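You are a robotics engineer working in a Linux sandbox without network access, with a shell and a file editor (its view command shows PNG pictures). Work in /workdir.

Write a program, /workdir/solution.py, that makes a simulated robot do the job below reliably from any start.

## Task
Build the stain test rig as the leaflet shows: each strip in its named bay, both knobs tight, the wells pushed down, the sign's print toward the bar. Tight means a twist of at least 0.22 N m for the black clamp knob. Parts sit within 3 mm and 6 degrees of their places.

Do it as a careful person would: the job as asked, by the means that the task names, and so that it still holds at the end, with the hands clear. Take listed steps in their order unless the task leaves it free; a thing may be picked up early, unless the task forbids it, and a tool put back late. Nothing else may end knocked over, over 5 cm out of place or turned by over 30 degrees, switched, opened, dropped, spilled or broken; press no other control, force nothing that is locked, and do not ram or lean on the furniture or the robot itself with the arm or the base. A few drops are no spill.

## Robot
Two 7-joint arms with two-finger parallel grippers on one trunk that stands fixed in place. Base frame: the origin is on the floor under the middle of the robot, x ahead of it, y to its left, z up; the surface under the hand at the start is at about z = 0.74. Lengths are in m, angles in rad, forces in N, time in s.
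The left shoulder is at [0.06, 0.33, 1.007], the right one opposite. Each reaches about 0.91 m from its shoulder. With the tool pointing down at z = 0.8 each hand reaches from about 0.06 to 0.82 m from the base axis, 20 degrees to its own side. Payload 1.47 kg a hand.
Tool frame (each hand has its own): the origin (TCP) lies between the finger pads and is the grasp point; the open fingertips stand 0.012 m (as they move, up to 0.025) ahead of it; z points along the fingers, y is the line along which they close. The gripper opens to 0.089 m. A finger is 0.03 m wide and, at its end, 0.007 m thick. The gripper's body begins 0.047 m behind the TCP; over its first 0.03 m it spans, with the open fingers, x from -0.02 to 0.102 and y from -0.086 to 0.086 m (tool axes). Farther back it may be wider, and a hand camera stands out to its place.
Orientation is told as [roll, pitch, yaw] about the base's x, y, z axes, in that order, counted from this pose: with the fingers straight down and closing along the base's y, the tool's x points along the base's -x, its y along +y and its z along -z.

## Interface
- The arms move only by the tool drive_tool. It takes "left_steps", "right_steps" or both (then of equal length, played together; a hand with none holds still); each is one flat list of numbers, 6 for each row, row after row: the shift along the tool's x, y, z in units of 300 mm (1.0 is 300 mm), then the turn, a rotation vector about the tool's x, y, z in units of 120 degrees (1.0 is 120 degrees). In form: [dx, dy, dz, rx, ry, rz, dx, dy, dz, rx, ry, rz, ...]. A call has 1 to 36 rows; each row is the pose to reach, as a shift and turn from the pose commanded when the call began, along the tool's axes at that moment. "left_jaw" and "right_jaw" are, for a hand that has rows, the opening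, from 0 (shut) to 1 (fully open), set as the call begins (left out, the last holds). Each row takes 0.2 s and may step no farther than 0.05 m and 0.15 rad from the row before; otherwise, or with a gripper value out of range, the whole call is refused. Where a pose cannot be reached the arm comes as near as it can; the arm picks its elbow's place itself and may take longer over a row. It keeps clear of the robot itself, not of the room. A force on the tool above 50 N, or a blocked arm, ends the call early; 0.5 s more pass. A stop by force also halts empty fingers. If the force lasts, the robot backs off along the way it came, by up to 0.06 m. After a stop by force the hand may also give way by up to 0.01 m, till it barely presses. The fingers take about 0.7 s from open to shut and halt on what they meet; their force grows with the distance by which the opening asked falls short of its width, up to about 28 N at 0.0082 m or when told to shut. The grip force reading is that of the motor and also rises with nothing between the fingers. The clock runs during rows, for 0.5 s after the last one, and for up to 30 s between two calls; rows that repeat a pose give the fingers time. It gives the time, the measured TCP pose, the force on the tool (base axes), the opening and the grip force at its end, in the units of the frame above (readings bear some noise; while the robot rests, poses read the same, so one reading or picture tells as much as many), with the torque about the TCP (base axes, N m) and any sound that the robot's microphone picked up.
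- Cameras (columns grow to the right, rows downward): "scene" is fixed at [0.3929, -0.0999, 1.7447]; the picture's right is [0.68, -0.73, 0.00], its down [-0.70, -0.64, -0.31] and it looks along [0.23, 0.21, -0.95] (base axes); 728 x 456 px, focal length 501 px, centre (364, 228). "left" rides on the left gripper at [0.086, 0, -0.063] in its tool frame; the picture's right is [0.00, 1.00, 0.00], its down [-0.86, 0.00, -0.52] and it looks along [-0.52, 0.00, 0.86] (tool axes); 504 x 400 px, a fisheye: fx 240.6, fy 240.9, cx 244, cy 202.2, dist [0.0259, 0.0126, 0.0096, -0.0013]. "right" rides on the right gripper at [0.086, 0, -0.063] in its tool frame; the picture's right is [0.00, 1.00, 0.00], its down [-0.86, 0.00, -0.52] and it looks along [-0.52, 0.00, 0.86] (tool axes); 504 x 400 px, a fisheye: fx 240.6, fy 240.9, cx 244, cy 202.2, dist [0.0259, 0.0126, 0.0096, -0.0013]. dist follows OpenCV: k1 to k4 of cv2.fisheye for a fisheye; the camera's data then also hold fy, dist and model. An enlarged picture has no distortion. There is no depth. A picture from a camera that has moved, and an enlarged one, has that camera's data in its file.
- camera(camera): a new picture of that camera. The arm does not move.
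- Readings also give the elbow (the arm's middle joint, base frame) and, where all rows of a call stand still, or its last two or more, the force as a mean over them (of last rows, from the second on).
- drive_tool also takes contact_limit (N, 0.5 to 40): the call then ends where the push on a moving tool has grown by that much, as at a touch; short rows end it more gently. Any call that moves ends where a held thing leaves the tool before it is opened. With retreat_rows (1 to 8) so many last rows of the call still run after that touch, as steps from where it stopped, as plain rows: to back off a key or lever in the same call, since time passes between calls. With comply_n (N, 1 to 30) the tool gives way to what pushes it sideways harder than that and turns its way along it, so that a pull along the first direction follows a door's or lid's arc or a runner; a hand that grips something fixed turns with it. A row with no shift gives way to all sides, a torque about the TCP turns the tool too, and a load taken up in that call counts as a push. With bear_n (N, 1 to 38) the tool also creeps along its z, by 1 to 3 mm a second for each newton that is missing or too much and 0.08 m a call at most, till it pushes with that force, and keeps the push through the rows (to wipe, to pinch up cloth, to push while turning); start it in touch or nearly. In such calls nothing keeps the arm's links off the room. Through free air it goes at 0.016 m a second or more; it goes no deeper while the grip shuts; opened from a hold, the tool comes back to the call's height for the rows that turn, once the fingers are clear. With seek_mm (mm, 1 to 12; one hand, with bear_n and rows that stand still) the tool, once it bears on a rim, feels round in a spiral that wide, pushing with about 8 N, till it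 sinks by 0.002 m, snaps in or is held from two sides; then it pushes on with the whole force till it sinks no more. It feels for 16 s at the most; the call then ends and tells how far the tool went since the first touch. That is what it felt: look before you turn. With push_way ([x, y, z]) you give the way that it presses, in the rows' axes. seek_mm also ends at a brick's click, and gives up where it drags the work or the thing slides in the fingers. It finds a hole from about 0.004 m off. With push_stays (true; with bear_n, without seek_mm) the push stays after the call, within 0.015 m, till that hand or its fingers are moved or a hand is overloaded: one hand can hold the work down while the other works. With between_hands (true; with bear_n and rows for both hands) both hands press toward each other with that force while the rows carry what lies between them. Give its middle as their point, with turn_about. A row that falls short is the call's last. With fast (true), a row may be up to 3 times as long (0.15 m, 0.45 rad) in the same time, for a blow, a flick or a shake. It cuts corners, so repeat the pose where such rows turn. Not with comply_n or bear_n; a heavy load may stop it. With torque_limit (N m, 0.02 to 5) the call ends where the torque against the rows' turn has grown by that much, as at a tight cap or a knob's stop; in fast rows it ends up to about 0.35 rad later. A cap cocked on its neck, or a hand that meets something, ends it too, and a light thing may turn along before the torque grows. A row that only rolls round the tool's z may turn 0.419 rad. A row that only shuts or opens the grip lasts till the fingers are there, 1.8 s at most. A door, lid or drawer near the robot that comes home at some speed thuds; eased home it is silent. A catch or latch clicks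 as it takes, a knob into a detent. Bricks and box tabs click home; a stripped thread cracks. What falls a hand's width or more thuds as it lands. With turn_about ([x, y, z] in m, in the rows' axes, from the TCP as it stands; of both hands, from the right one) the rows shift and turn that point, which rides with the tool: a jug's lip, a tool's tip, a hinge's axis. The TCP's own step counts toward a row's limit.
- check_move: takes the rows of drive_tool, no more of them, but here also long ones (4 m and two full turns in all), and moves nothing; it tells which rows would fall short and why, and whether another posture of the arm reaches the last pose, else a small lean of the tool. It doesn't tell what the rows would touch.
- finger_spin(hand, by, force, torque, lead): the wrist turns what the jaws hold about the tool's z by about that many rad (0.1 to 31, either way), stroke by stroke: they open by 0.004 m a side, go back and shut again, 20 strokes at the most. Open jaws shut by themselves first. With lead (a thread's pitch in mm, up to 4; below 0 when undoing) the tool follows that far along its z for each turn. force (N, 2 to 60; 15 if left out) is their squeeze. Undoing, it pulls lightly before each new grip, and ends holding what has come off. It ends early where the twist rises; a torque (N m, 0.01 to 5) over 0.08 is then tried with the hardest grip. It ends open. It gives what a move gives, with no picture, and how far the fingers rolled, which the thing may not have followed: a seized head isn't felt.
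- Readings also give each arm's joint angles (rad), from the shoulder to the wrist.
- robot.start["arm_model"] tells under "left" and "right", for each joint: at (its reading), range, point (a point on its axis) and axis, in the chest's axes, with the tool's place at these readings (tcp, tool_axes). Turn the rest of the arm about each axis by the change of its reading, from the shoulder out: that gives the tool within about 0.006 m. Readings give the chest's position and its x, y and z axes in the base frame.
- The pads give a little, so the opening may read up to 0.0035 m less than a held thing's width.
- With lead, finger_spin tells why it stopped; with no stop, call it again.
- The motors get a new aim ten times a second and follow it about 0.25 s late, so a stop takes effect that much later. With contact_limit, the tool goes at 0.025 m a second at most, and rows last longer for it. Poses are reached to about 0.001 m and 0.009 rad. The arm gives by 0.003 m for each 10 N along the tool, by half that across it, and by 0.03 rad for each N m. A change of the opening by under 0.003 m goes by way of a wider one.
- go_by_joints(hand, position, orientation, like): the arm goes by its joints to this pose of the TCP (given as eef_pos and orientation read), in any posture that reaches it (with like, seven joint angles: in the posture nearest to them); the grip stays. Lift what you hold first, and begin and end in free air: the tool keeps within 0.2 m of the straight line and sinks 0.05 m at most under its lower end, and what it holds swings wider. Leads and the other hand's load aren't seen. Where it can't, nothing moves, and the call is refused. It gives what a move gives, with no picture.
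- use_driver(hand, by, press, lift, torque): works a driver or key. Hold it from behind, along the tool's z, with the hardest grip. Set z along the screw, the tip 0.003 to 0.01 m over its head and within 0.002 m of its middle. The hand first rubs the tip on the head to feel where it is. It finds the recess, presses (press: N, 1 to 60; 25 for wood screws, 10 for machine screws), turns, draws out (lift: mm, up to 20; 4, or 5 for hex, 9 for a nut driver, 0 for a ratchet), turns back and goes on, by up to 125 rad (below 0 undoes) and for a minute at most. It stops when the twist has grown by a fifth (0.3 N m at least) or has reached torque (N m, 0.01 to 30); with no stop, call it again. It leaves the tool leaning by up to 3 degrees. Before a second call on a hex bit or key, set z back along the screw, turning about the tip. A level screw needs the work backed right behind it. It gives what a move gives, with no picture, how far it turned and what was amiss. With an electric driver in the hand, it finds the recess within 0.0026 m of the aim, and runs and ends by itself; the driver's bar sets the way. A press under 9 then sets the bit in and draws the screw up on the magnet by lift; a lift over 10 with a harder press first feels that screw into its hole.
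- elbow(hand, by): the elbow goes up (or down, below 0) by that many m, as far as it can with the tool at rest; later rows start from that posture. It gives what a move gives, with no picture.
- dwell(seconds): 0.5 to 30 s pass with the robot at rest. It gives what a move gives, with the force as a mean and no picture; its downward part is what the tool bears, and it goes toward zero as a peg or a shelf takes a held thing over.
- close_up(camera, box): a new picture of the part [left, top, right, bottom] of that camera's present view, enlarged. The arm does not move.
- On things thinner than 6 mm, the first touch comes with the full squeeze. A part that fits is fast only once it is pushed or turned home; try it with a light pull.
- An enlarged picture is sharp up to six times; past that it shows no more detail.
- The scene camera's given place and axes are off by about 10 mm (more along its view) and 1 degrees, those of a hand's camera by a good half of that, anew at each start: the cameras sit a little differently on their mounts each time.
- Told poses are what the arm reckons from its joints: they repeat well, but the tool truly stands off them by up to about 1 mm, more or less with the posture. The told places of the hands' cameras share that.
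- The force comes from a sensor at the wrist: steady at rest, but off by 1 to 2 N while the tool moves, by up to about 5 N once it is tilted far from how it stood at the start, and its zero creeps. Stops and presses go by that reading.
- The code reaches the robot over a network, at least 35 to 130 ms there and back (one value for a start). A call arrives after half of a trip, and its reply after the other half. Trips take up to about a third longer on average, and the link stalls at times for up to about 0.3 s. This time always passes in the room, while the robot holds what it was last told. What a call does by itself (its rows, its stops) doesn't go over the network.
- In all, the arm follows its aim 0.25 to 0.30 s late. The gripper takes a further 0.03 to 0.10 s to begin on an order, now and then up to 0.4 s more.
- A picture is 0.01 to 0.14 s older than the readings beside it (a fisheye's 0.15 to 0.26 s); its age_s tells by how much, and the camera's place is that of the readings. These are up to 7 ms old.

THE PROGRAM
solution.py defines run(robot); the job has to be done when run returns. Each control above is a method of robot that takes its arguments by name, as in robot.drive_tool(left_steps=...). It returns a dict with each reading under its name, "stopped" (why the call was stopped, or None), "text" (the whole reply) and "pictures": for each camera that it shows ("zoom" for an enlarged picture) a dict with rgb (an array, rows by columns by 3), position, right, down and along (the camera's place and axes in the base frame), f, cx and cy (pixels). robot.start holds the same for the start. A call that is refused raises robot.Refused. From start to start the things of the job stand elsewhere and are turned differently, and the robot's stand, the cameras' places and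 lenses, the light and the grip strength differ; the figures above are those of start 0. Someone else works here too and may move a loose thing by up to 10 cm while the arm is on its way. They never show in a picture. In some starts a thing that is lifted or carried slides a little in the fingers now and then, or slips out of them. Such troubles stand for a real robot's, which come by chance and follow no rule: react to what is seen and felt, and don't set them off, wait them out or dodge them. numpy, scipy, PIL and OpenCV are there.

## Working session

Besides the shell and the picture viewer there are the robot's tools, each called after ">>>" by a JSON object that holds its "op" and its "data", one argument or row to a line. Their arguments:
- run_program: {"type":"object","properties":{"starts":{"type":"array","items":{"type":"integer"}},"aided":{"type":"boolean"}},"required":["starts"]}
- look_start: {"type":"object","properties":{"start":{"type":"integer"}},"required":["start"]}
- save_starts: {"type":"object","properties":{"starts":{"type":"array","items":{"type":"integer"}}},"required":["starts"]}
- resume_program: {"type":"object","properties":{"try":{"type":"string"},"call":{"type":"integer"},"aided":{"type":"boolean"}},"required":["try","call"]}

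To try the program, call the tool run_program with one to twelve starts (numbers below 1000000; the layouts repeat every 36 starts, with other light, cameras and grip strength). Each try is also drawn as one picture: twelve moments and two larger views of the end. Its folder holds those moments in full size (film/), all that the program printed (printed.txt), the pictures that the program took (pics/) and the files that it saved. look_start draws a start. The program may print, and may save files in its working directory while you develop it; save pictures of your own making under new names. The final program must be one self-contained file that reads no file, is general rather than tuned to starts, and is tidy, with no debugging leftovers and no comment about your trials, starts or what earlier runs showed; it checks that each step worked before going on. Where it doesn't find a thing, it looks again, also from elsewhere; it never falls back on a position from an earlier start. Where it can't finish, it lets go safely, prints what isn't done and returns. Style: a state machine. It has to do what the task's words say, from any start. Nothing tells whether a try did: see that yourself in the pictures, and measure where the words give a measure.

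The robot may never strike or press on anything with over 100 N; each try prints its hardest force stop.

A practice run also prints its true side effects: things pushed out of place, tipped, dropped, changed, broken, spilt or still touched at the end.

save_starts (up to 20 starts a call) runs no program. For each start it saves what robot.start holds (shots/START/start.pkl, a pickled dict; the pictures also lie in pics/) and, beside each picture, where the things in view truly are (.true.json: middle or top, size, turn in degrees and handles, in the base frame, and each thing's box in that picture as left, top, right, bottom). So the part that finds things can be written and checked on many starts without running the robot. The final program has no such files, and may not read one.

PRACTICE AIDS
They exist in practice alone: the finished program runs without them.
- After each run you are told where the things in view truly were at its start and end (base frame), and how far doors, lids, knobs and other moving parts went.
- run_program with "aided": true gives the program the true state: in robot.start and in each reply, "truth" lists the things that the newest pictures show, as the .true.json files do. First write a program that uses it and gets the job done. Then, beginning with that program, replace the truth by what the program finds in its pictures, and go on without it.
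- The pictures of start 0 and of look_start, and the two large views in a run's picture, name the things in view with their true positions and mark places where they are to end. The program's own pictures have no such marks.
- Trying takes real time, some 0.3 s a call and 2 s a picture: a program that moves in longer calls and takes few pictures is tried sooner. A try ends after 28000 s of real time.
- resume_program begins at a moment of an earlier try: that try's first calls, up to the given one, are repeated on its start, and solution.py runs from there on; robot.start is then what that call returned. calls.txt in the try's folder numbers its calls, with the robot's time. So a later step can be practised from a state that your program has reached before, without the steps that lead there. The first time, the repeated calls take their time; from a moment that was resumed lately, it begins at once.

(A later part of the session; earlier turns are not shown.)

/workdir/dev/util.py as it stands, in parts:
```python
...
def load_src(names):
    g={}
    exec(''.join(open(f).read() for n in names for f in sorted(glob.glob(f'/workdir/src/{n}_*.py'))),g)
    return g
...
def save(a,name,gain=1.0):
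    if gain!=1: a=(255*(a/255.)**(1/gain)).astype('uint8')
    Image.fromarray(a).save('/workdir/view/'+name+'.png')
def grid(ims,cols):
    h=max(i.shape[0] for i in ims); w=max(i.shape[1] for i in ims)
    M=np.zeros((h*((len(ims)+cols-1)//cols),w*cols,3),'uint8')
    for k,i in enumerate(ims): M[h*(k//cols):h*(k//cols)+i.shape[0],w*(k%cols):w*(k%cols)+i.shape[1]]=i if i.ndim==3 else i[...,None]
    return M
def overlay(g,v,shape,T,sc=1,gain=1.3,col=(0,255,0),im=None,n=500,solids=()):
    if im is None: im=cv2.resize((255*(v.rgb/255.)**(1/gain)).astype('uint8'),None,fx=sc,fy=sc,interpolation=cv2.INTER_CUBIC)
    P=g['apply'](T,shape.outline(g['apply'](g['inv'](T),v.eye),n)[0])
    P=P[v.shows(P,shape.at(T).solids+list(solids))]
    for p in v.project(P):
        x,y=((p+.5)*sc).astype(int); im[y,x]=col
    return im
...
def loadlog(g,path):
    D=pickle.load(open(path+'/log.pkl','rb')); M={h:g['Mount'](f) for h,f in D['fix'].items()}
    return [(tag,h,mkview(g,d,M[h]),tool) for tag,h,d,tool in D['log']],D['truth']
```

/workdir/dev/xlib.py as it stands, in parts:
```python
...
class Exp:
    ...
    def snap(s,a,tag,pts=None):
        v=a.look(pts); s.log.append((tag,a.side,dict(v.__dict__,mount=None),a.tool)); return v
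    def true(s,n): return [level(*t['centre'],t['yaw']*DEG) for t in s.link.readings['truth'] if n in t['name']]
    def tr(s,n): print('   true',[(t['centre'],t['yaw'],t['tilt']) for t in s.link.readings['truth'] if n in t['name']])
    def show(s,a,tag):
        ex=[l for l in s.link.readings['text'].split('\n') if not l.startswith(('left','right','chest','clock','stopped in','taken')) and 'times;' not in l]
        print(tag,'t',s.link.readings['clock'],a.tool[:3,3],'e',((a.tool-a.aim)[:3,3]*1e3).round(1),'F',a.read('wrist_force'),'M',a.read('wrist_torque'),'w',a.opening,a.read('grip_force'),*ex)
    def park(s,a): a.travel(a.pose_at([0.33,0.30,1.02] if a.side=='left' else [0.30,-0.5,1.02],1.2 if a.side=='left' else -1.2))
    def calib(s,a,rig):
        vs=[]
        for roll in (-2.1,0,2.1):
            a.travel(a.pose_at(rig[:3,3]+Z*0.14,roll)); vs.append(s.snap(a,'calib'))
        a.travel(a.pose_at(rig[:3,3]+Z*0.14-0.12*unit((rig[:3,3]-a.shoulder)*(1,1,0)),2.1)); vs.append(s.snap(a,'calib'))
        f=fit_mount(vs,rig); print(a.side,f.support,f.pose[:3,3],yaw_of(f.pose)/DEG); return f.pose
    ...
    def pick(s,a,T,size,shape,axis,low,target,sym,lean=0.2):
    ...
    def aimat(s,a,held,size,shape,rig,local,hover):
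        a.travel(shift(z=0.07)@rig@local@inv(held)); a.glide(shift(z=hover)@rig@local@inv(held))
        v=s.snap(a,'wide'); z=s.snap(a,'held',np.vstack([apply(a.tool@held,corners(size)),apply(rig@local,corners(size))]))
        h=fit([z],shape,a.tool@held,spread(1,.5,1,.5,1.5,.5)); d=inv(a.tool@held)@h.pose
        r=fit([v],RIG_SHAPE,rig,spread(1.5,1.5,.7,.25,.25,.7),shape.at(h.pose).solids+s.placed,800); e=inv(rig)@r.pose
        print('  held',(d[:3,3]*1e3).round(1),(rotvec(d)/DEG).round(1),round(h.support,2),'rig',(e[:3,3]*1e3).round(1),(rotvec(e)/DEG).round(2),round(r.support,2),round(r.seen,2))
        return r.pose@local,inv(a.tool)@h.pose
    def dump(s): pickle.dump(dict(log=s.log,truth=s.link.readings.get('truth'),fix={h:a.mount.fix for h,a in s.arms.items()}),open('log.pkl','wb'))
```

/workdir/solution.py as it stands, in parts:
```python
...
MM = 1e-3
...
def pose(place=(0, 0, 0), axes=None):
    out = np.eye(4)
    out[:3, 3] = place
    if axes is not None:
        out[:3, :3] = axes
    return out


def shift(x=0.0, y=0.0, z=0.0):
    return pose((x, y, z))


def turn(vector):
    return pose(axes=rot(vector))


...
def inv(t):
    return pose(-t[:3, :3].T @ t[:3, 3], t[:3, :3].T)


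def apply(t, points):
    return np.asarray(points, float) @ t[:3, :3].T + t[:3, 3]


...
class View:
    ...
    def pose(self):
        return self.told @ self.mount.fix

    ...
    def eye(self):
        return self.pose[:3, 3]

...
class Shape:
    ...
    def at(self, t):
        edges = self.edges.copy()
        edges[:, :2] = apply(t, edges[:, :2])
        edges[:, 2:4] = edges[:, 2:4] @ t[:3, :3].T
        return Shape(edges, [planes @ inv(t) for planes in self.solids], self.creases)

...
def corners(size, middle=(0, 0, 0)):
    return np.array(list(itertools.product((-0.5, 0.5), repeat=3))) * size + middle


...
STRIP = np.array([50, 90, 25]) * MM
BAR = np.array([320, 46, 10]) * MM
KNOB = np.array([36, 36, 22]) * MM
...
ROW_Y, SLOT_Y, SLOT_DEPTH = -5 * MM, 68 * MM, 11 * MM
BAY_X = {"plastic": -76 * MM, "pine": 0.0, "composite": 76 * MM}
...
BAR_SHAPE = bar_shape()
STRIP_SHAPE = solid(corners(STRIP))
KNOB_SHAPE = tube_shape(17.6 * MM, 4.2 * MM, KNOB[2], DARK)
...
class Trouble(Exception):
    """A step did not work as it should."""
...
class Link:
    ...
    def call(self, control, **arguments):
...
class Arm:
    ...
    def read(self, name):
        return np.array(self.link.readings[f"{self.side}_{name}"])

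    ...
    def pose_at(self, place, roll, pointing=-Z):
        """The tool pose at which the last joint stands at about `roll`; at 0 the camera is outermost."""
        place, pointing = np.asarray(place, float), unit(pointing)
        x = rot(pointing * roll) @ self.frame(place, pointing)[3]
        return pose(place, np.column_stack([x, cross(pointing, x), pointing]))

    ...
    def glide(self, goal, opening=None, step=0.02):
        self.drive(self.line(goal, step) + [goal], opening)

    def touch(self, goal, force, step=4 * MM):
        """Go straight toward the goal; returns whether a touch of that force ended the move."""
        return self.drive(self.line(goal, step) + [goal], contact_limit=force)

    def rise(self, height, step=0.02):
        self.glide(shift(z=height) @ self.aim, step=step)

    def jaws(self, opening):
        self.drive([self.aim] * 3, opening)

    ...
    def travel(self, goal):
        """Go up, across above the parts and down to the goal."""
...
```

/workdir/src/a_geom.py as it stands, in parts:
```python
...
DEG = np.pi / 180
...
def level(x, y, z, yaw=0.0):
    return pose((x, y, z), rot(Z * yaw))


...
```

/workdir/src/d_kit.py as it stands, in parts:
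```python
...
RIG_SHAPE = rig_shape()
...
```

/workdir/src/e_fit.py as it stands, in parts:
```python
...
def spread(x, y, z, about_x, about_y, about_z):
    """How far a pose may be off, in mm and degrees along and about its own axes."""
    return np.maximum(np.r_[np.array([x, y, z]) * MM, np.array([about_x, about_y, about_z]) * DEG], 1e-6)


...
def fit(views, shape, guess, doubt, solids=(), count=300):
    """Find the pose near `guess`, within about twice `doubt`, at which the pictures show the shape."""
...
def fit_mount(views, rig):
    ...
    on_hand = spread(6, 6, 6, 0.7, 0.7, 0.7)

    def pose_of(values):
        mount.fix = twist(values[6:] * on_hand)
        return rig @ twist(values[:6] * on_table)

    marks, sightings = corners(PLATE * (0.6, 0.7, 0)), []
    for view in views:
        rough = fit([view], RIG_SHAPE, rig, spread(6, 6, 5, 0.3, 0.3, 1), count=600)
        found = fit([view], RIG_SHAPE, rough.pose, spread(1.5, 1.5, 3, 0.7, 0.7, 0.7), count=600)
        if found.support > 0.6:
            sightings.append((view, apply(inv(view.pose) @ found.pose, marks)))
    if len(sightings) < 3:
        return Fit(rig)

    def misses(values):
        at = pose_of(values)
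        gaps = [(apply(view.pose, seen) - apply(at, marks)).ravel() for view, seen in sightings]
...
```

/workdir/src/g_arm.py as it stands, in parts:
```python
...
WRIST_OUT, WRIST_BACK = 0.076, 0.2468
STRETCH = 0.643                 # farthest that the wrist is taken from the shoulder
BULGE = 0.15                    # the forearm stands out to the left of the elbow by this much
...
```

```bash
cd /workdir && cat dev/util.py dev/xlib.py dev/x4.py dev/tab.py dev/mont.py last.sh
```

```text
import sys,json,pickle,glob,os
sys.path.insert(0,'/workdir/dev')
import numpy as np, cv2
from PIL import Image
np.set_printoptions(precision=4,suppress=True,linewidth=170)
def load_src(names):
    g={}
    exec(''.join(open(f).read() for n in names for f in sorted(glob.glob(f'/workdir/src/{n}_*.py'))),g)
    return g
def pic(path):
    d=json.load(open(path.replace('.png','.json'))); d['rgb']=np.asarray(Image.open(path).convert('RGB')); return d
def ortho(v,T,xr,yr,res,z=0.0):
    """x to the right, y up, in frame T"""
    xs=np.arange(xr[0],xr[1],res); ys=np.arange(yr[1],yr[0],-res)
    G=np.stack(list(np.meshgrid(xs,ys))+[np.full((len(ys),len(xs)),z)],-1)
    uv=v.project(G@T[:3,:3].T+T[:3,3]).astype(np.float32)
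    return cv2.remap(v.rgb,uv[...,0],uv[...,1],cv2.INTER_CUBIC)
def save(a,name,gain=1.0):
    if gain!=1: a=(255*(a/255.)**(1/gain)).astype('uint8')
    Image.fromarray(a).save('/workdir/view/'+name+'.png')
def grid(ims,cols):
    h=max(i.shape[0] for i in ims); w=max(i.shape[1] for i in ims)
    M=np.zeros((h*((len(ims)+cols-1)//cols),w*cols,3),'uint8')
    for k,i in enumerate(ims): M[h*(k//cols):h*(k//cols)+i.shape[0],w*(k%cols):w*(k%cols)+i.shape[1]]=i if i.ndim==3 else i[...,None]
    return M
def overlay(g,v,shape,T,sc=1,gain=1.3,col=(0,255,0),im=None,n=500,solids=()):
    if im is None: im=cv2.resize((255*(v.rgb/255.)**(1/gain)).astype('uint8'),None,fx=sc,fy=sc,interpolation=cv2.INTER_CUBIC)
    P=g['apply'](T,shape.outline(g['apply'](g['inv'](T),v.eye),n)[0])
    P=P[v.shows(P,shape.at(T).solids+list(solids))]
    for p in v.project(P):
        x,y=((p+.5)*sc).astype(int); im[y,x]=col
    return im
def mkview(g,d,mount):
    v=g['View'].__new__(g['View']); v.__dict__.update(d); v.mount=mount; return v
def loadlog(g,path):
    D=pickle.load(open(path+'/log.pkl','rb')); M={h:g['Mount'](f) for h,f in D['fix'].items()}
    return [(tag,h,mkview(g,d,M[h]),tool) for tag,h,d,tool in D['log']],D['truth']
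import pickle,time
np.set_printoptions(precision=4,suppress=True,linewidth=200)
class Room:
    wall_y=0.52
    def tall_points(s): return None
    def gap(s,*a): return 1
class Exp:
    def __init__(s,robot,start=None):
        s.link=Link(robot); s.room=Room(); s.log=[]
        if start is not None:
            s0=pickle.load(open(f'/workdir/shots/{start}/start.pkl','rb')); now=dict(s.link.readings); s.link.readings=dict(s0)
        s.arms={h:Arm(s.link,h,s.room) for h in('left','right')}
        if start is not None:
            s.link.readings.update(now); s.link.call('dwell',seconds=0.5)
            for a in s.arms.values(): a.aim=a.tool
    def snap(s,a,tag,pts=None):
        v=a.look(pts); s.log.append((tag,a.side,dict(v.__dict__,mount=None),a.tool)); return v
    def true(s,n): return [level(*t['centre'],t['yaw']*DEG) for t in s.link.readings['truth'] if n in t['name']]
    def tr(s,n): print('   true',[(t['centre'],t['yaw'],t['tilt']) for t in s.link.readings['truth'] if n in t['name']])
    def show(s,a,tag):
        ex=[l for l in s.link.readings['text'].split('\n') if not l.startswith(('left','right','chest','clock','stopped in','taken')) and 'times;' not in l]
        print(tag,'t',s.link.readings['clock'],a.tool[:3,3],'e',((a.tool-a.aim)[:3,3]*1e3).round(1),'F',a.read('wrist_force'),'M',a.read('wrist_torque'),'w',a.opening,a.read('grip_force'),*ex)
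    def park(s,a): a.travel(a.pose_at([0.33,0.30,1.02] if a.side=='left' else [0.30,-0.5,1.02],1.2 if a.side=='left' else -1.2))
    def calib(s,a,rig):
        vs=[]
        for roll in (-2.1,0,2.1):
            a.travel(a.pose_at(rig[:3,3]+Z*0.14,roll)); vs.append(s.snap(a,'calib'))
        a.travel(a.pose_at(rig[:3,3]+Z*0.14-0.12*unit((rig[:3,3]-a.shoulder)*(1,1,0)),2.1)); vs.append(s.snap(a,'calib'))
        f=fit_mount(vs,rig); print(a.side,f.support,f.pose[:3,3],yaw_of(f.pose)/DEG); return f.pose
    def grasp(s,a,T,size,axis,low,target,sym):
        for sg in (1,-1):
          for S in sym:
            y=unit(T[:3,:3]@axis*sg*(1,1,0)); w=abs(size@axis)
            G=pose(T[:3,3]+Z*(-size[2]/2+low+tip_depth(w)),np.column_stack([cross(y,-Z),y,-Z]))
            if a.posture(G) is not None and a.posture(target@S@inv(T)@G) is not None: return G,S,w
        raise Trouble('no grasp')
    def pick(s,a,T,size,shape,axis,low,target,sym,lean=0.2):
        G,S,w=s.grasp(a,T,size,axis,low,target,sym)
        a.travel(shift(z=0.08)@G@shift(y=0.05 if lean>1 else 0)); a.jaws(0.089)
        f=fit([s.snap(a,'pre',apply(T,corners(size+.01)))],shape,T,spread(3,3,.5,lean,.2,3))
        G=f.pose@inv(T)@G
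        a.glide(shift(z=0.045)@G,w+0.012); a.touch(G,5); s.show(a,'down'); a.jaws(0); s.show(a,'shut')
        held=inv(a.tool)@f.pose; held[1,3]=0
        a.rise(0.09); s.show(a,'up')
        return held,S
    def aimat(s,a,held,size,shape,rig,local,hover):
        a.travel(shift(z=0.07)@rig@local@inv(held)); a.glide(shift(z=hover)@rig@local@inv(held))
        v=s.snap(a,'wide'); z=s.snap(a,'held',np.vstack([apply(a.tool@held,corners(size)),apply(rig@local,corners(size))]))
        h=fit([z],shape,a.tool@held,spread(1,.5,1,.5,1.5,.5)); d=inv(a.tool@held)@h.pose
        r=fit([v],RIG_SHAPE,rig,spread(1.5,1.5,.7,.25,.25,.7),shape.at(h.pose).solids+s.placed,800); e=inv(rig)@r.pose
        print('  held',(d[:3,3]*1e3).round(1),(rotvec(d)/DEG).round(1),round(h.support,2),'rig',(e[:3,3]*1e3).round(1),(rotvec(e)/DEG).round(2),round(r.support,2),round(r.seen,2))
        return r.pose@local,inv(a.tool)@h.pose
    def dump(s): pickle.dump(dict(log=s.log,truth=s.link.readings.get('truth'),fix={h:a.mount.fix for h,a in s.arms.items()}),open('log.pkl','wb'))
def run(robot):
  e=Exp(robot); e.placed=[]
  try:
    L,R=e.arms['left'],e.arms['right']; T0={n:e.true(n) for n in ('rig base','plastic','pine test','composite','clamp bar','knob','well','sign')}
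    rig=T0['rig base'][0]; rig[2,3]=.755
    e.park(R); rig=e.calib(L,rig); two=[np.eye(4),turn(Z*np.pi)]
    for n,k in (('plastic','plastic'),('pine test','pine'),('composite','composite')):
        T=T0[n][0]; T[2,3]=.7525; loc=shift(BAY_X[k],ROW_Y,.0125)
        held,S=e.pick(L,T,STRIP,STRIP_SHAPE,X,.008,rig@loc,two)
        tgt,h=e.aimat(L,held,STRIP,STRIP_SHAPE,rig,loc@S,0.03); G=tgt@inv(held)
        L.glide(shift(z=.012)@G); e.show(L,'pre'); t=L.touch(shift(z=-.003)@G,4); e.show(L,'in %s %.1f'%(t,(L.tool-G)[2,3]*1e3))
        L.jaws(.058); L.rise(.06); e.tr(n); e.placed+=STRIP_SHAPE.at(rig@loc).solids
    e.park(L); rig=e.calib(R,rig)
    loc=shift(0,ROW_Y,.030)
    held,S=e.pick(R,T0['clamp bar'][0],BAR,BAR_SHAPE,Y,.0015,rig@loc,two)
    tgt,h=e.aimat(R,held,BAR,BAR_SHAPE,rig,loc@S,0.04); G=tgt@inv(h)
    R.glide(shift(z=.031)@G); e.show(R,'pre'); t=R.touch(shift(z=-.003)@G,4); e.show(R,'in %s %.1f'%(t,(R.tool-G)[2,3]*1e3))
    R.jaws(.056); R.rise(.06); e.tr('clamp bar'); e.placed+=BAR_SHAPE.at(rig@loc).solids
    for x in (.14,-.14):
        R.travel(R.pose_at(apply(rig,(x*.8,0,.12)),1.1)); e.snap(R,'barwide'); e.snap(R,'bar',apply(rig,corners((.1,.05,.02),(x*.8,ROW_Y,.035))))
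    loc=shift(.14,ROW_Y,.035+.011); T=T0['knob'][1]
    held,S=e.pick(R,T,KNOB,KNOB_SHAPE,X,.005,rig@loc,[pose(axes=rig[:3,:3].T@T[:3,:3])])
    tgt,h=e.aimat(R,held,KNOB,KNOB_SHAPE,rig,loc@S,0.035); G=tgt@inv(held)
    R.glide(shift(z=.021)@G); e.show(R,'pre'); t=R.touch(G,4); e.show(R,'in %s %.1f'%(t,(R.tool-G)[2,3]*1e3)); print(G,rig,L.mount.fix,R.mount.fix)
    for i in range(5):
        e.link.call('finger_spin',hand='right',by=6.3 if i==0 else 31,lead=1.25,torque=0.4); e.show(R,'spin'); e.tr('knob')
        e.snap(R,'spun',apply(tgt,corners((.05,.05,.06))))
  except Trouble as t: print('TROUBLE',t)
  e.dump()
import json,glob,pickle,numpy as np
def things(s):
    out=[]
    for c in ('scene','left','right'):
        for t in json.load(open(f'/workdir/shots/{s}/pics/000_{c}.true.json'))['things']:
            if not any(o['name']==t['name'] and o['centre']==t['centre'] for o in out): out.append(t)
    return out
if __name__=='__main__':
  for s in range(36):
    T=things(s)
    def g(n): return ' '.join('(%.2f,%.2f,%d)'%(t['centre'][0],t['centre'][1],t['yaw']) for t in T if n in t['name'])
    def h(n): return ' '.join('(%.2f,%.2f)'%(t['centre'][0],t['centre'][1]) for t in T if n in t['name'])
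    print(s,'B',g('rig base'),'bar',g('clamp bar'),'st',g('strip'),'sg',g('test sign'),'w',h('well'),'k',h('clamp knob'))
  import collections
  D=collections.defaultdict(set)
  for s in range(36):
    for t in things(s): D[t['name']].add((tuple(t['size']),tuple(t['foot_top_z'])))
  for k,v in D.items(): print(k,list(v)[:4],len(v))
import sys
from PIL import Image, ImageDraw
import numpy as np
def mont(files,out,cols=3,scale=1.0,gain=1.0):
    ims=[Image.open(f).convert('RGB') for f in files]
    w=int(max(i.size[0] for i in ims)*scale); h=int(max(i.size[1] for i in ims)*scale)
    rows=(len(ims)+cols-1)//cols
    M=Image.new('RGB',(w*cols,h*rows))
    for k,(im,f) in enumerate(zip(ims,files)):
        im=im.resize((int(im.size[0]*scale),int(im.size[1]*scale)),Image.LANCZOS)
        if gain!=1: im=Image.fromarray((255*(np.asarray(im)/255.)**(1/gain)).astype('uint8'))
        ImageDraw.Draw(im).text((3,3),'/'.join(f.split('/')[-3:]),fill=(0,255,255))
        M.paste(im,(w*(k%cols),h*(k//cols)))
    M.save(out)
if __name__=='__main__':
    mont(sys.argv[5:],sys.argv[1],int(sys.argv[2]),float(sys.argv[3]),float(sys.argv[4]))
cat $(ls -d /workdir/runs/* | tail -1)/printed.txt
```

```bash
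cd /workdir && cat runs/007_start2/printed.txt | cut -c1-260; ls runs/007_start2; cat runs/007_start2/calls.txt | cut -c1-100 | sed -n '1,200p' | awk 'NR%1==0' | head -170 | cut -c1-60 | paste - - - 
```

```text
left 0.9190826482042406 [ 0.5179 -0.0863  0.755 ] -91.71689206024983
down t 33.1 [0.4661 0.1765 0.77  ] e [-0.3  0.  -0.1] F [-0.1  0.   0.2] M [-0.01 -0.02  0.  ] w 0.062 0.1
shut t 34.7 [0.4661 0.1765 0.7702] e [-0.3  0.   0.1] F [ 0.  -0.1  0.2] M [ 0.   -0.02 -0.01] w 0.05 27.4
up t 36.5 [0.4662 0.1765 0.8601] e [-0.2  0.   0. ] F [-0.1 -0.1 -0.6] M [ 0.   -0.01 -0.01] w 0.05 27.6
  held [ 1.  -1.  -0.4] [ 0.6 -0.4  0.2] 0.81 rig [ 0.  -0.2 -0.4] [ 0.23 -0.14  0.04] 0.79 0.74
pre t 43.6 [ 0.5149 -0.0096  0.7976] e [-0.   0.5  0.2] F [-0.1  0.1 -0.6] M [-0.01 -0.02  0.  ] w 0.05 27.8
in True 0.1 t 45.2 [ 0.5156 -0.0101  0.7855] e [ 0.7 -0.   0. ] F [-0.1  0.   0.4] M [0.01 0.   0.  ] w 0.05 27.4
   true [([0.514, -0.009, 0.767], -92.0, 0)]
down t 57.8 [0.6095 0.344  0.7699] e [ 0.2 -0.3 -0.3] F [ 0.  -0.2  0.4] M [0.02 0.   0.  ] w 0.062 0.0
shut t 59.2 [0.6095 0.3439 0.7702] e [ 0.2 -0.4 -0. ] F [-0.1 -0.2  0.4] M [ 0.01 -0.02 -0.01] w 0.05 27.4
up t 61.0 [0.6093 0.3437 0.8606] e [-0.  -0.6  0.4] F [ 0.  -0.1 -0.6] M [ 0.02 -0.02 -0.01] w 0.05 28.0
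  held [ 1.  -0.6 -0. ] [-0.4 -0.1 -0.5] 0.78 rig [ 0.3 -0.5  0.2] [-0.01 -0.14  0.09] 0.76 0.68
pre t 66.0 [ 0.5126 -0.0858  0.7977] e [ 0.1  0.5 -0.3] F [ 0.   0.  -0.5] M [0. 0. 0.] w 0.05 27.2
in True -0.6 t 67.6 [ 0.5127 -0.0858  0.7854] e [0.2 0.5 0. ] F [ 0.2 -0.2  0.3] M [ 0.02 -0.05 -0.01] w 0.05 27.6
   true [([0.513, -0.086, 0.767], -92.0, 0)]
down t 80.3 [0.6434 0.1717 0.77  ] e [-0.1  0.3 -0. ] F [0.  0.1 0.2] M [0.   0.   0.01] w 0.062 0.1
shut t 81.9 [0.6434 0.1715 0.7703] e [-0.1  0.1  0.3] F [-0.1  0.   0.2] M [-0.02 -0.01 -0.01] w 0.05 27.3
up t 83.7 [0.6439 0.1711 0.8594] e [ 0.4 -0.3 -0.6] F [ 0.1 -0.2 -1.1] M [ 0.02  0.01 -0.01] w 0.05 27.7
  held [ 0.8 -0.6  0.4] [-0.4 -0.3  0.2] 0.9 rig [-0.3 -0.2  0.4] [-0.22 -0.01  0.08] 0.76 0.48
pre t 89.0 [ 0.5103 -0.1619  0.7985] e [-0.2 -0.1 -0.2] F [-0.4 -0.1 -1.1] M [ 0.01 -0.06 -0.01] w 0.05 27.9
in False -1.2 t 90.6 [ 0.5106 -0.1619  0.7855] e [ 0.1 -0.1  1.8] F [ 0.2 -0.2  1.6] M [ 0.05 -0.05  0.01] w 0.05 27.8
   true [([0.511, -0.162, 0.767], -92.0, 0)]
right 0.0 [ 0.5179 -0.0863  0.755 ] -91.71689206024983
down t 126.5 [ 0.7429 -0.1245  0.7768] e [-0.3  0.2 -0.3] F [ 0.   0.2 -0.1] M [-0.03 -0.01  0.01] w 0.058 0.1
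shut t 127.9 [ 0.743  -0.1244  0.777 ] e [-0.2  0.3 -0.1] F [ 0.6 -0.1 -0.2] M [0.07 0.03 0.01] w 0.0461 27.8
up t 129.7 [ 0.743  -0.1248  0.8674] e [-0.2 -0.1  0.3] F [-0.2  0.  -3.5] M [-0.02 -0.03  0.  ] w 0.0461 27.7
  held [0.1 0.  0.7] [ 0.1 -2.3  0.9] 0.37 rig [0.8 4.3 0.7] [ 0.1  0.  -0.4] 0.33 0.21
pre t 135.5 [ 0.5172 -0.0876  0.8359] e [ 0.1 -0.2  0.1] F [ 0.   0.1 -3.7] M [-0.03  0.    0.01] w 0.0461 27.6
in True 25.9 t 136.8 [ 0.5177 -0.0876  0.8307] e [ 0.6 -0.2  0. ] F [-0.1 -0.1 -2.1] M [-0.16  0.04 -0.05] w 0.0461 28.2
   true [([0.534, -0.087, 0.803], -94.0, 90)]
down t 159.8 [ 0.6205 -0.3109  0.7693] e [ 0.4 -0.3 -0.4] F [-0.1 -0.1 -0.3] M [ 0.01 -0.02 -0.01] w 0.0489 0.0
shut t 161.2 [ 0.6205 -0.3109  0.7696] e [ 0.4 -0.3 -0.1] F [-0.1  0.4  0. ] M [-0.07  0.    0.  ] w 0.036 27.6
up t 163.0 [ 0.6196 -0.3106  0.8598] e [-0.5  0.   0.1] F [ 0.3  0.  -0.5] M [ 0.01  0.04 -0.01] w 0.036 27.5
  held [-0.8  0.6 -2.1] [-0.   0.1  0. ] 0.12 rig [-0.5  0.7 -0.1] [-0.01 -0.    0.11] 0.13 0.29
pre t 167.8 [ 0.5143 -0.2271  0.8522] e [ 4.4 -1.  11.6] F [-2.3 -3.9 17.5] M [ 0.27 -0.15  0.04] w 0.036 27.9
in True 32.8 t 168.8 [ 0.5157 -0.2275  0.8524] e [ 5.8 -1.4  0. ] F [-0.3 -0.5  0.2] M [ 0.05 -0.02 -0.01] w 0.036 27.7
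[[-0.5316  0.847   0.0017  0.5099]
 [ 0.847   0.5316  0.0014 -0.2261]
 [ 0.0003  0.0022 -1.      0.8196]
 [ 0.      0.      0.      1.    ]] [[-0.03    0.9996  0.0012  0.5179]
 [-0.9996 -0.03    0.0009 -0.0863]
 [ 0.0009 -0.0011  1.      0.755 ]
 [ 0.      0.      0.      1.    ]] [[ 1.     -0.0038 -0.0015  0.0053]
 [ 0.0038  1.     -0.0054 -0.0032]
 [ 0.0016  0.0054  1.      0.0116]
 [ 0.      0.      0.      1.    ]] [[1. 0. 0. 0.]
 [0. 1. 0. 0.]
 [0. 0. 1. 0.]
 [0. 0. 0. 1.]]
spin t 190.9 [ 0.5167 -0.2288  0.8444] e [ 6.8 -2.7 -8. ] F [ 0.1 -0.2 -0.3] M [0.04 0.   0.  ] w 0.0 22.8 heard: thud, thud fingers rolled: 4.712 strokes: 2 stopped: the grip shut on nothing
   true [([0.585, -0.475, 0.751], -138.0, 0), ([0.407, 0.471, 0.018], 24.0, 90)]
spin t 193.1 [ 0.5167 -0.2288  0.8444] e [ 6.8 -2.7 -8. ] F [-0.1 -0.3 -0.4] M [ 0.04 -0.02 -0.01] w 0.0 22.4 fingers rolled: 0.0 strokes: 0 stopped: the jaws are shut, and hold nothing
   true [([0.585, -0.475, 0.751], -138.0, 0), ([0.407, 0.471, 0.018], 24.0, 90)]
spin t 195.2 [ 0.5167 -0.2288  0.8444] e [ 6.8 -2.7 -8. ] F [-0.2 -0.4 -0.3] M [ 0.06 -0.03  0.  ] w 0.0 22.6 fingers rolled: 0.0 strokes: 0 stopped: the jaws are shut, and hold nothing
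   true [([0.585, -0.475, 0.751], -138.0, 0), ([0.407, 0.471, 0.018], 24.0, 90)]
spin t 197.4 [ 0.5167 -0.2288  0.8444] e [ 6.8 -2.7 -8. ] F [ 0.  -0.5 -0.4] M [ 0.08 -0.01  0.  ] w 0.0 22.1 fingers rolled: 0.0 strokes: 0 stopped: the jaws are shut, and hold nothing
   true [([0.585, -0.475, 0.751], -138.0, 0), ([0.407, 0.471, 0.018], 24.0, 90)]
spin t 199.6 [ 0.5167 -0.2288  0.8444] e [ 6.8 -2.7 -8. ] F [-0.4 -0.2 -0.3] M [ 0.02 -0.07  0.  ] w 0.0 22.3 fingers rolled: 0.0 strokes: 0 stopped: the jaws are shut, and hold nothing
   true [([0.585, -0.475, 0.751], -138.0, 0), ([0.407, 0.471, 0.018], 24.0, 90)]
calls.txt
film
film.png
log.pkl
pics
printed.txt
solution.py
1 3.8 s go_by_joints	2 4.8 s drive_tool	3 10.9 s go_by_joints
4 11.9 s drive_tool	5 11.9 s camera	6 15.1 s go_by_joints
7 16.1 s drive_tool	8 16.1 s camera	9 19.3 s go_by_joints
10 20.3 s drive_tool	11 20.3 s camera	12 21.8 s go_by_joints
13 22.8 s drive_tool	14 22.8 s camera	15 25.4 s go_by_joints
16 27.2 s drive_tool	17 28.4 s drive_tool	18 28.4 s close_up
19 29.9 s drive_tool	20 33.1 s drive_tool	21 34.7 s drive_tool
22 36.5 s drive_tool	23 40.1 s go_by_joints	24 41.1 s drive_tool
25 42.4 s drive_tool	26 42.4 s camera	27 42.5 s close_up
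28 43.6 s drive_tool	29 45.2 s drive_tool	30 46.6 s drive_tool
31 48.0 s drive_tool	32 49.0 s drive_tool	33 50.4 s go_by_joints
34 51.4 s drive_tool	35 53.2 s drive_tool	36 53.3 s close_up
37 54.6 s drive_tool	38 57.8 s drive_tool	39 59.2 s drive_tool
40 61.0 s drive_tool	41 62.5 s go_by_joints	42 63.5 s drive_tool
43 64.7 s drive_tool	44 64.7 s camera	45 64.8 s close_up
46 66.0 s drive_tool	47 67.6 s drive_tool	48 69.4 s drive_tool
49 70.8 s drive_tool	50 71.8 s drive_tool	51 73.3 s go_by_joints
52 74.3 s drive_tool	53 75.7 s drive_tool	54 75.8 s close_up
55 77.1 s drive_tool	56 80.3 s drive_tool	57 81.9 s drive_tool
58 83.7 s drive_tool	59 85.2 s go_by_joints	60 86.2 s drive_tool
61 87.5 s drive_tool	62 87.6 s camera	63 87.9 s close_up
64 89.0 s drive_tool	65 90.6 s drive_tool	66 92.0 s drive_tool
67 93.6 s drive_tool	68 94.6 s drive_tool	69 97.7 s go_by_joints
70 98.7 s drive_tool	71 101.6 s go_by_joints	72 103.4 s drive_tool
73 103.4 s camera	74 106.6 s go_by_joints	75 107.6 s drive_tool
76 107.7 s camera	77 110.8 s go_by_joints	78 111.8 s drive_tool
79 111.9 s camera	80 113.4 s go_by_joints	81 114.4 s drive_tool
82 114.4 s camera	83 119.8 s go_by_joints	84 120.8 s drive_tool
85 122.0 s drive_tool	86 122.0 s close_up	87 123.3 s drive_tool
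88 126.5 s drive_tool	89 127.9 s drive_tool	90 129.7 s drive_tool
91 132.1 s go_by_joints	92 133.1 s drive_tool	93 134.3 s drive_tool
94 134.3 s camera	95 134.4 s close_up	96 135.5 s drive_tool
97 136.8 s drive_tool	98 138.2 s drive_tool	99 139.8 s drive_tool
100 143.1 s go_by_joints	101 144.1 s drive_tool	102 144.1 s camera
103 144.2 s close_up	104 146.3 s go_by_joints	105 148.1 s drive_tool
106 148.2 s camera	107 148.3 s close_up	108 152.6 s go_by_joints
109 153.6 s drive_tool	110 155.2 s drive_tool	111 155.3 s close_up
112 156.6 s drive_tool	113 159.8 s drive_tool	114 161.2 s drive_tool
115 163.0 s drive_tool	116 164.4 s go_by_joints	117 165.4 s drive_tool
118 166.6 s drive_tool	119 166.6 s camera	120 166.7 s close_up
121 167.8 s drive_tool	122 168.8 s drive_tool	123 190.9 s finger_spin
124 191.0 s close_up	125 193.1 s finger_spin	126 193.2 s close_up
127 195.2 s finger_spin	128 195.3 s close_up	129 197.4 s finger_spin
130 197.5 s close_up	131 199.6 s finger_spin	132 199.6 s close_up
```

View /workdir/start0/pics/000_scene.png

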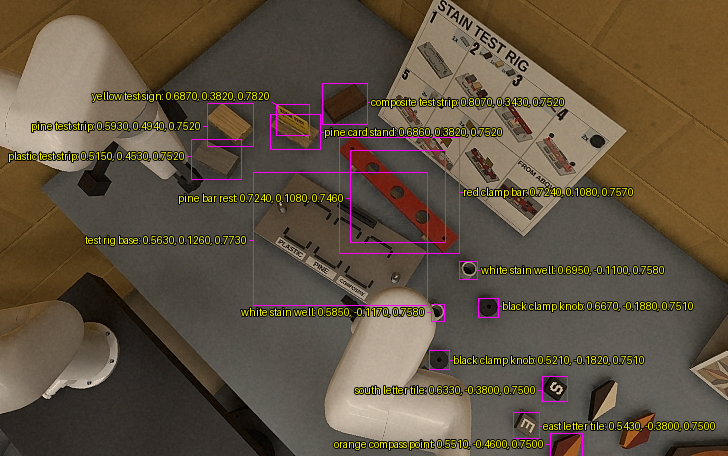

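```bash
cd /workdir && cat > dev/m4.py <<'E'
from util import *
g=load_src('abcde'); globals().update({k:v for k,v in g.items() if not k.startswith('__')})
log,truth=loadlog(g,'runs/007_start2')
vs=[v for t,h,v,tool in log if t=='calib' and h=='right']
rig=level(0.5179,-0.0863,0.755,-91.717*DEG)
ims=[]
for v in vs:
    rough = fit([v], RIG_SHAPE, rig, spread(6, 6, 5, 0.3, 0.3, 1), count=600)
    found = fit([v], RIG_SHAPE, rough.pose, spread(1.5, 1.5, 3, 0.7, 0.7, 0.7), count=600)
    print(rough.support,found.support,found.seen,(found.pose-rig)[:3,3]*1e3)
    im=overlay(g,v,RIG_SHAPE,rig,sc=1.5,col=(255,0,0)); overlay(g,v,RIG_SHAPE,found.pose,sc=1.5,im=im); ims.append(im)
save(grid(ims,2),'c1')
E
PYTHONPATH=dev python dev/m4.py
```

```text
Traceback (most recent call last):
  File "/workdir/dev/m4.py", line 1, in <module>
    from util import *
  File "/workdir/dev/util.py", line 3, in <module>
    import numpy as np, cv2
ModuleNotFoundError: No module named 'cv2'
```

View /workdir/view/c1.png

```text
The path /workdir/view/c1.png does not exist. Please provide a valid path.
```

```bash
cd /workdir && echo $PYTHONPATH; python dev/m4.py
```

```text
0.40404040404040403 0.4131534569983137 0.9883333333333333 [-2.0324  4.3345  1.6442]
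0.6462585034013606 0.641156462585034 0.98 [ 8.0319  1.4394 11.2829]
0.5570093457943925 0.5551401869158878 0.8916666666666667 [-3.1479 -4.439  10.5388]
0.6711026615969582 0.6844106463878327 0.8766666666666667 [-2.1671 -4.4636  9.5763]
```

View /workdir/view/c1.png

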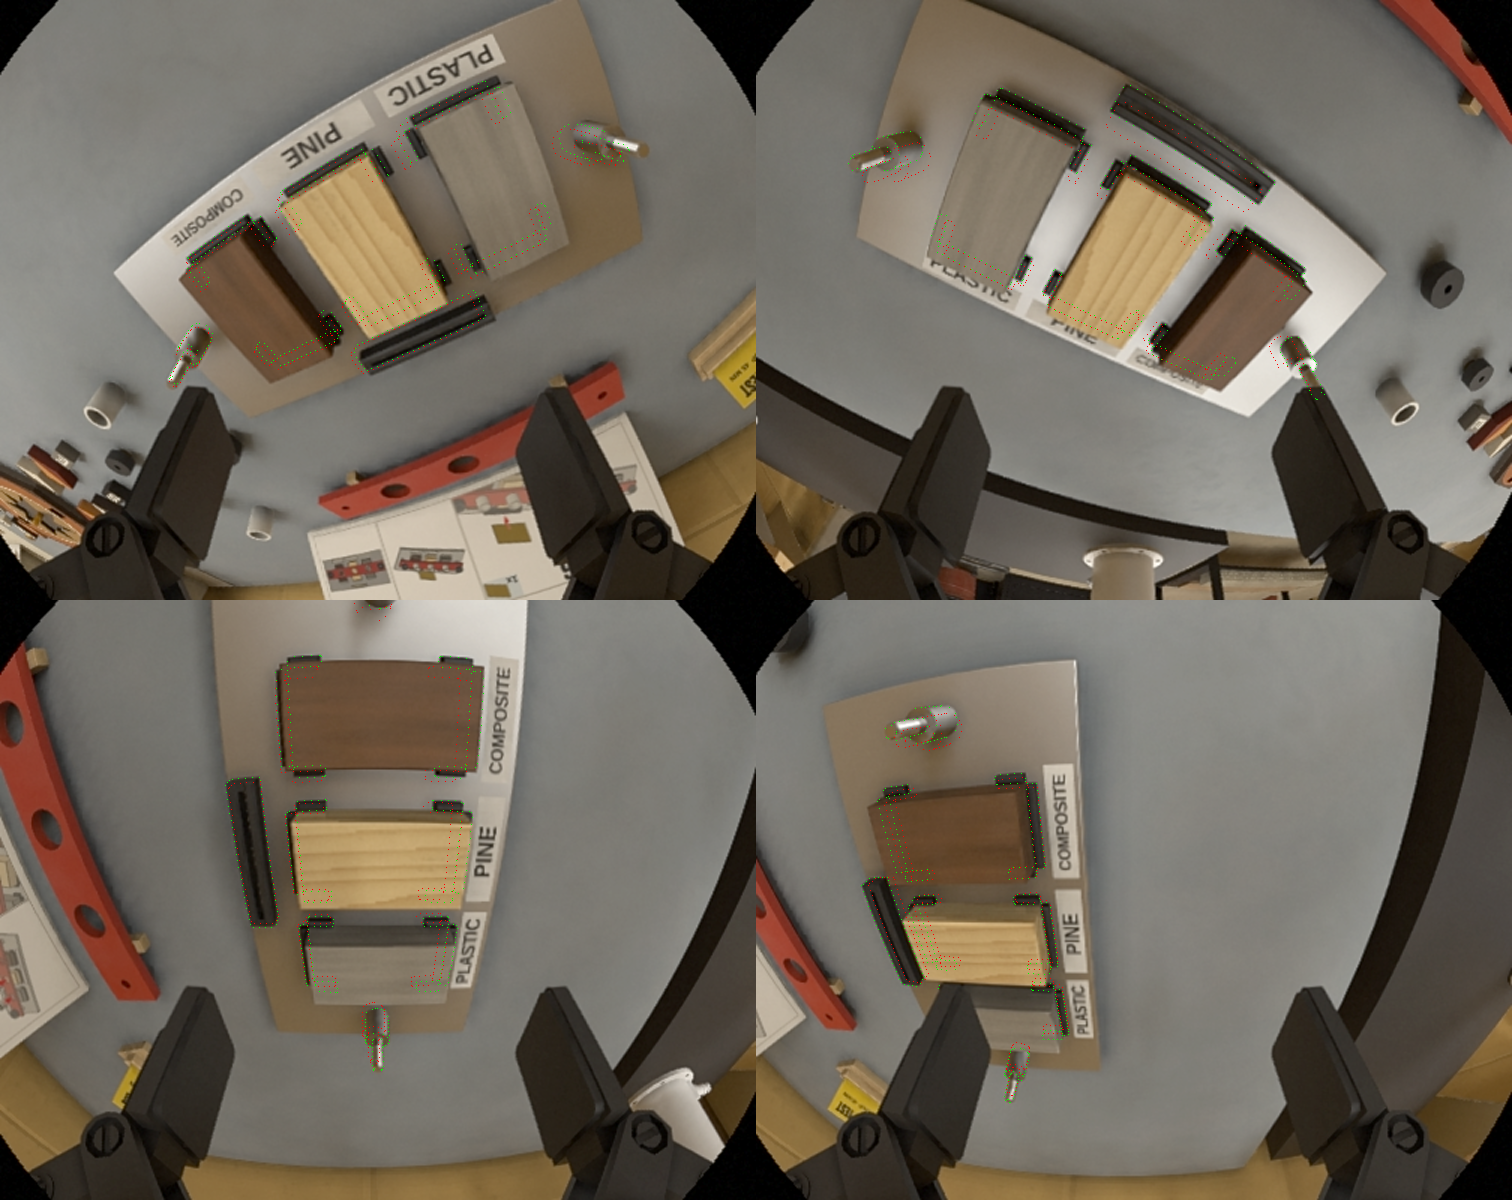

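```bash
cd /workdir && python - <<'E'
s=open('src/e_fit.py').read()
s=s.replace("""        rough = fit([view], RIG_SHAPE, rig, spread(6, 6, 5, 0.3, 0.3, 1), count=600)
""","""        rough = max((fit([view], RIG_SHAPE, pose(view.pose[:3, 2] * depth) @ rig,
                         spread(6, 6, 3, 0.3, 0.3, 1), count=600) for depth in (-9 * MM, 0, 9 * MM)),
                    key=lambda f: f.support)
""")
open('src/e_fit.py','w').write(s)
E
cat > dev/x5.py <<'E'
def run(robot):
  e=Exp(robot); e.placed=[]
  try:
    L,R=e.arms['left'],e.arms['right']; T0={n:e.true(n) for n in ('rig base','plastic','pine test','composite','clamp bar','knob','well','sign')}
    rig=T0['rig base'][0]; rig[2,3]=.755
    e.park(L); rigR=e.calib(R,rig)
    e.park(R); rig=e.calib(L,rig); two=[np.eye(4),turn(Z*np.pi)]
    pickle.dump(dict(T0=T0,rigL=rig,rigR=rigR,fix={h:a.mount.fix for h,a in e.arms.items()}),open('state.pkl','wb'))
    for n,k in (('plastic','plastic'),('pine test','pine'),('composite','composite')):
        T=T0[n][0]; T[2,3]=.7525; loc=shift(BAY_X[k],ROW_Y,.0125)
        held,S=e.pick(L,T,STRIP,STRIP_SHAPE,X,.008,rig@loc,two)
        tgt,h=e.aimat(L,held,STRIP,STRIP_SHAPE,rig,loc@S,0.03); G=tgt@inv(held)
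        L.glide(shift(z=.012)@G); t=L.touch(shift(z=-.004)@G,4); e.show(L,'in %s %.1f'%(t,(L.tool-G)[2,3]*1e3))
        L.jaws(.058); L.rise(.06); e.tr(n); e.placed+=STRIP_SHAPE.at(rig@loc).solids
    e.park(L); rig=rigR
    loc=shift(0,ROW_Y,.030)
    held,S=e.pick(R,T0['clamp bar'][0],BAR,BAR_SHAPE,Y,.0015,rig@loc,two)
    tgt,h=e.aimat(R,held,BAR,BAR_SHAPE,rig,loc@S,0.04); G=tgt@inv(h)
    R.glide(shift(z=.031)@G); e.show(R,'pre'); t=R.touch(shift(z=-.003)@G,4); e.show(R,'in %s %.1f'%(t,(R.tool-G)[2,3]*1e3))
    if (R.tool-G)[2,3]>.003: raise Trouble('bar')
    R.jaws(.056); R.rise(.06); e.tr('clamp bar'); e.placed+=BAR_SHAPE.at(rig@loc).solids
    for x in (.14,-.14):
        R.travel(R.pose_at(apply(rig,(x*.8,0,.12)),1.1)); e.snap(R,'barwide'); e.snap(R,'bar',apply(rig,corners((.1,.05,.02),(x*.8,ROW_Y,.035))))
    loc=shift(.14,ROW_Y,.035+.011); T=T0['knob'][1]
    held,S=e.pick(R,T,KNOB,KNOB_SHAPE,X,.005,rig@loc,[pose(axes=rig[:3,:3].T@T[:3,:3])])
    tgt,h=e.aimat(R,held,KNOB,KNOB_SHAPE,rig,loc@S,0.035); G=tgt@inv(held)
    R.glide(shift(z=.021)@G); e.show(R,'pre'); t=R.touch(G,4); e.show(R,'in %s %.1f'%(t,(R.tool-G)[2,3]*1e3))
    for i in range(4):
        e.link.call('finger_spin',hand='right',by=6.3 if i==0 else 31,lead=1.25,torque=0.4); e.show(R,'spin'); e.tr('knob')
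        e.snap(R,'spun',apply(tgt,corners((.05,.05,.06))))
  except Trouble as t: print('TROUBLE',t)
  e.dump()
E
cat src/[a-g]_*.py dev/xlib.py dev/x5.py | sed 's/^STRETCH = 0.643/STRETCH = 0.6485/' > solution.py
```

```text
(no output)
```

>>> {"op": "run_program", "data": {
  "starts": [2],
  "aided": true
}}

```text
start 2: the program ran to its end; ended at 86 s after 56 calls; force stops 0; side effects: none; picture: runs/008_start2/film.png
truly, at the start (base frame, m): test rig base middle [0.518, -0.085, 0.773], turned -92.0 degrees; plastic test strip middle [0.467, 0.178, 0.752], turned 139.0 degrees; pine test strip middle [0.609, 0.345, 0.752], turned -76.0 degrees; composite test strip middle [0.643, 0.173, 0.752], turned -94.0 degrees; red clamp bar middle [0.74, -0.121, 0.757], turned -85.0 degrees; white stain well middle [0.752, -0.388, 0.758], turned -113.0 degrees; white stain well middle [0.697, -0.435, 0.758], turned 95.0 degrees; white stain well middle [0.513, -0.38, 0.758], turned -48.0 degrees; yellow test sign middle [0.776, 0.183, 0.782], turned -69.0 degrees; black clamp knob middle [0.585, -0.475, 0.751], turned -138.0 degrees; black clamp knob middle [0.616, -0.311, 0.751], turned 32.0 degrees; pine bar rest middle [0.74, -0.121, 0.746], turned -85.0 degrees; leaflet middle [0.909, -0.158, 0.873], turned -87.0 degrees; east letter tile middle [0.543, -0.58, 0.75], turned -170.0 degrees; south letter tile middle [0.633, -0.58, 0.75], turned 5.0 degrees
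truly, at the end (base frame, m): test rig base middle [0.518, -0.085, 0.773], turned -92.0 degrees; plastic test strip middle [0.514, -0.01, 0.767], turned -92.0 degrees; pine test strip middle [0.612, 0.341, 0.752], turned -94.0 degrees; composite test strip middle [0.643, 0.173, 0.752], turned -94.0 degrees; red clamp bar middle [0.74, -0.121, 0.757], turned -85.0 degrees; white stain well middle [0.752, -0.388, 0.758], turned -113.0 degrees; white stain well middle [0.697, -0.435, 0.758], turned 95.0 degrees; white stain well middle [0.513, -0.38, 0.758], turned -48.0 degrees; yellow test sign middle [0.776, 0.183, 0.782], turned -69.0 degrees; black clamp knob middle [0.585, -0.475, 0.751], turned -138.0 degrees; black clamp knob middle [0.616, -0.311, 0.751], turned 32.0 degrees; pine card stand middle [0.775, 0.182, 0.752], turned -69.0 degrees; east letter tile middle [0.543, -0.58, 0.75], turned -170.0 degrees; orange compass point middle [0.551, -0.66, 0.75], turned 86.0 degrees; south letter tile middle [0.633, -0.58, 0.75], turned 5.0 degrees; cream compass point middle [0.556, -0.739, 0.75], turned -82.0 degrees
right 0.9231456657730116 [ 0.5186 -0.0845  0.755 ] -91.49325549685913
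left 0.9199480744266552 [ 0.5179 -0.0865  0.755 ] -91.8614658943933
down t 55.6 [0.4662 0.1775 0.7702] e [-0.1  0.6 -0. ] F [-0.1 -0.1  0.2] M [ 0.02 -0.02  0.01] w 0.062 0.1
shut t 57.2 [0.4669 0.1768 0.7704] e [ 0.6 -0.1  0.2] F [0.  0.  0.3] M [ 0.02  0.   -0.02] w 0.05 27.4
up t 59.0 [0.4663 0.1767 0.86  ] e [-0.  -0.2 -0.2] F [ 0.   0.  -0.6] M [ 0.01 -0.01 -0.01] w 0.05 27.6
  held [ 0.8 -1.1  0.1] [-0.4 -0.  -0.2] 0.82 rig [-0.1 -0.9  0. ] [ 0.13 -0.09  0.05] 0.83 0.74
in True -0.6 t 67.9 [ 0.5149 -0.01    0.7853] e [0.9 0.  0. ] F [0.2 0.1 0.7] M [0.   0.01 0.01] w 0.05 28.2
   true [([0.514, -0.01, 0.767], -92.0, 0)]
down t 82.2 [0.6092 0.3449 0.7697] e [ 0.1  0.5 -0.5] F [ 0.  -0.1  0.3] M [0.02 0.   0.  ] w 0.062 0.1
shut t 83.7 [0.6092 0.3448 0.77  ] e [ 0.1  0.4 -0.2] F [ 0.  -0.2  0.4] M [0.04 0.   0.  ] w 0.05 28.3
TROUBLE stopped in row 6 (left hand): the held thing left the tool; the commanded pose is now the measured one
```

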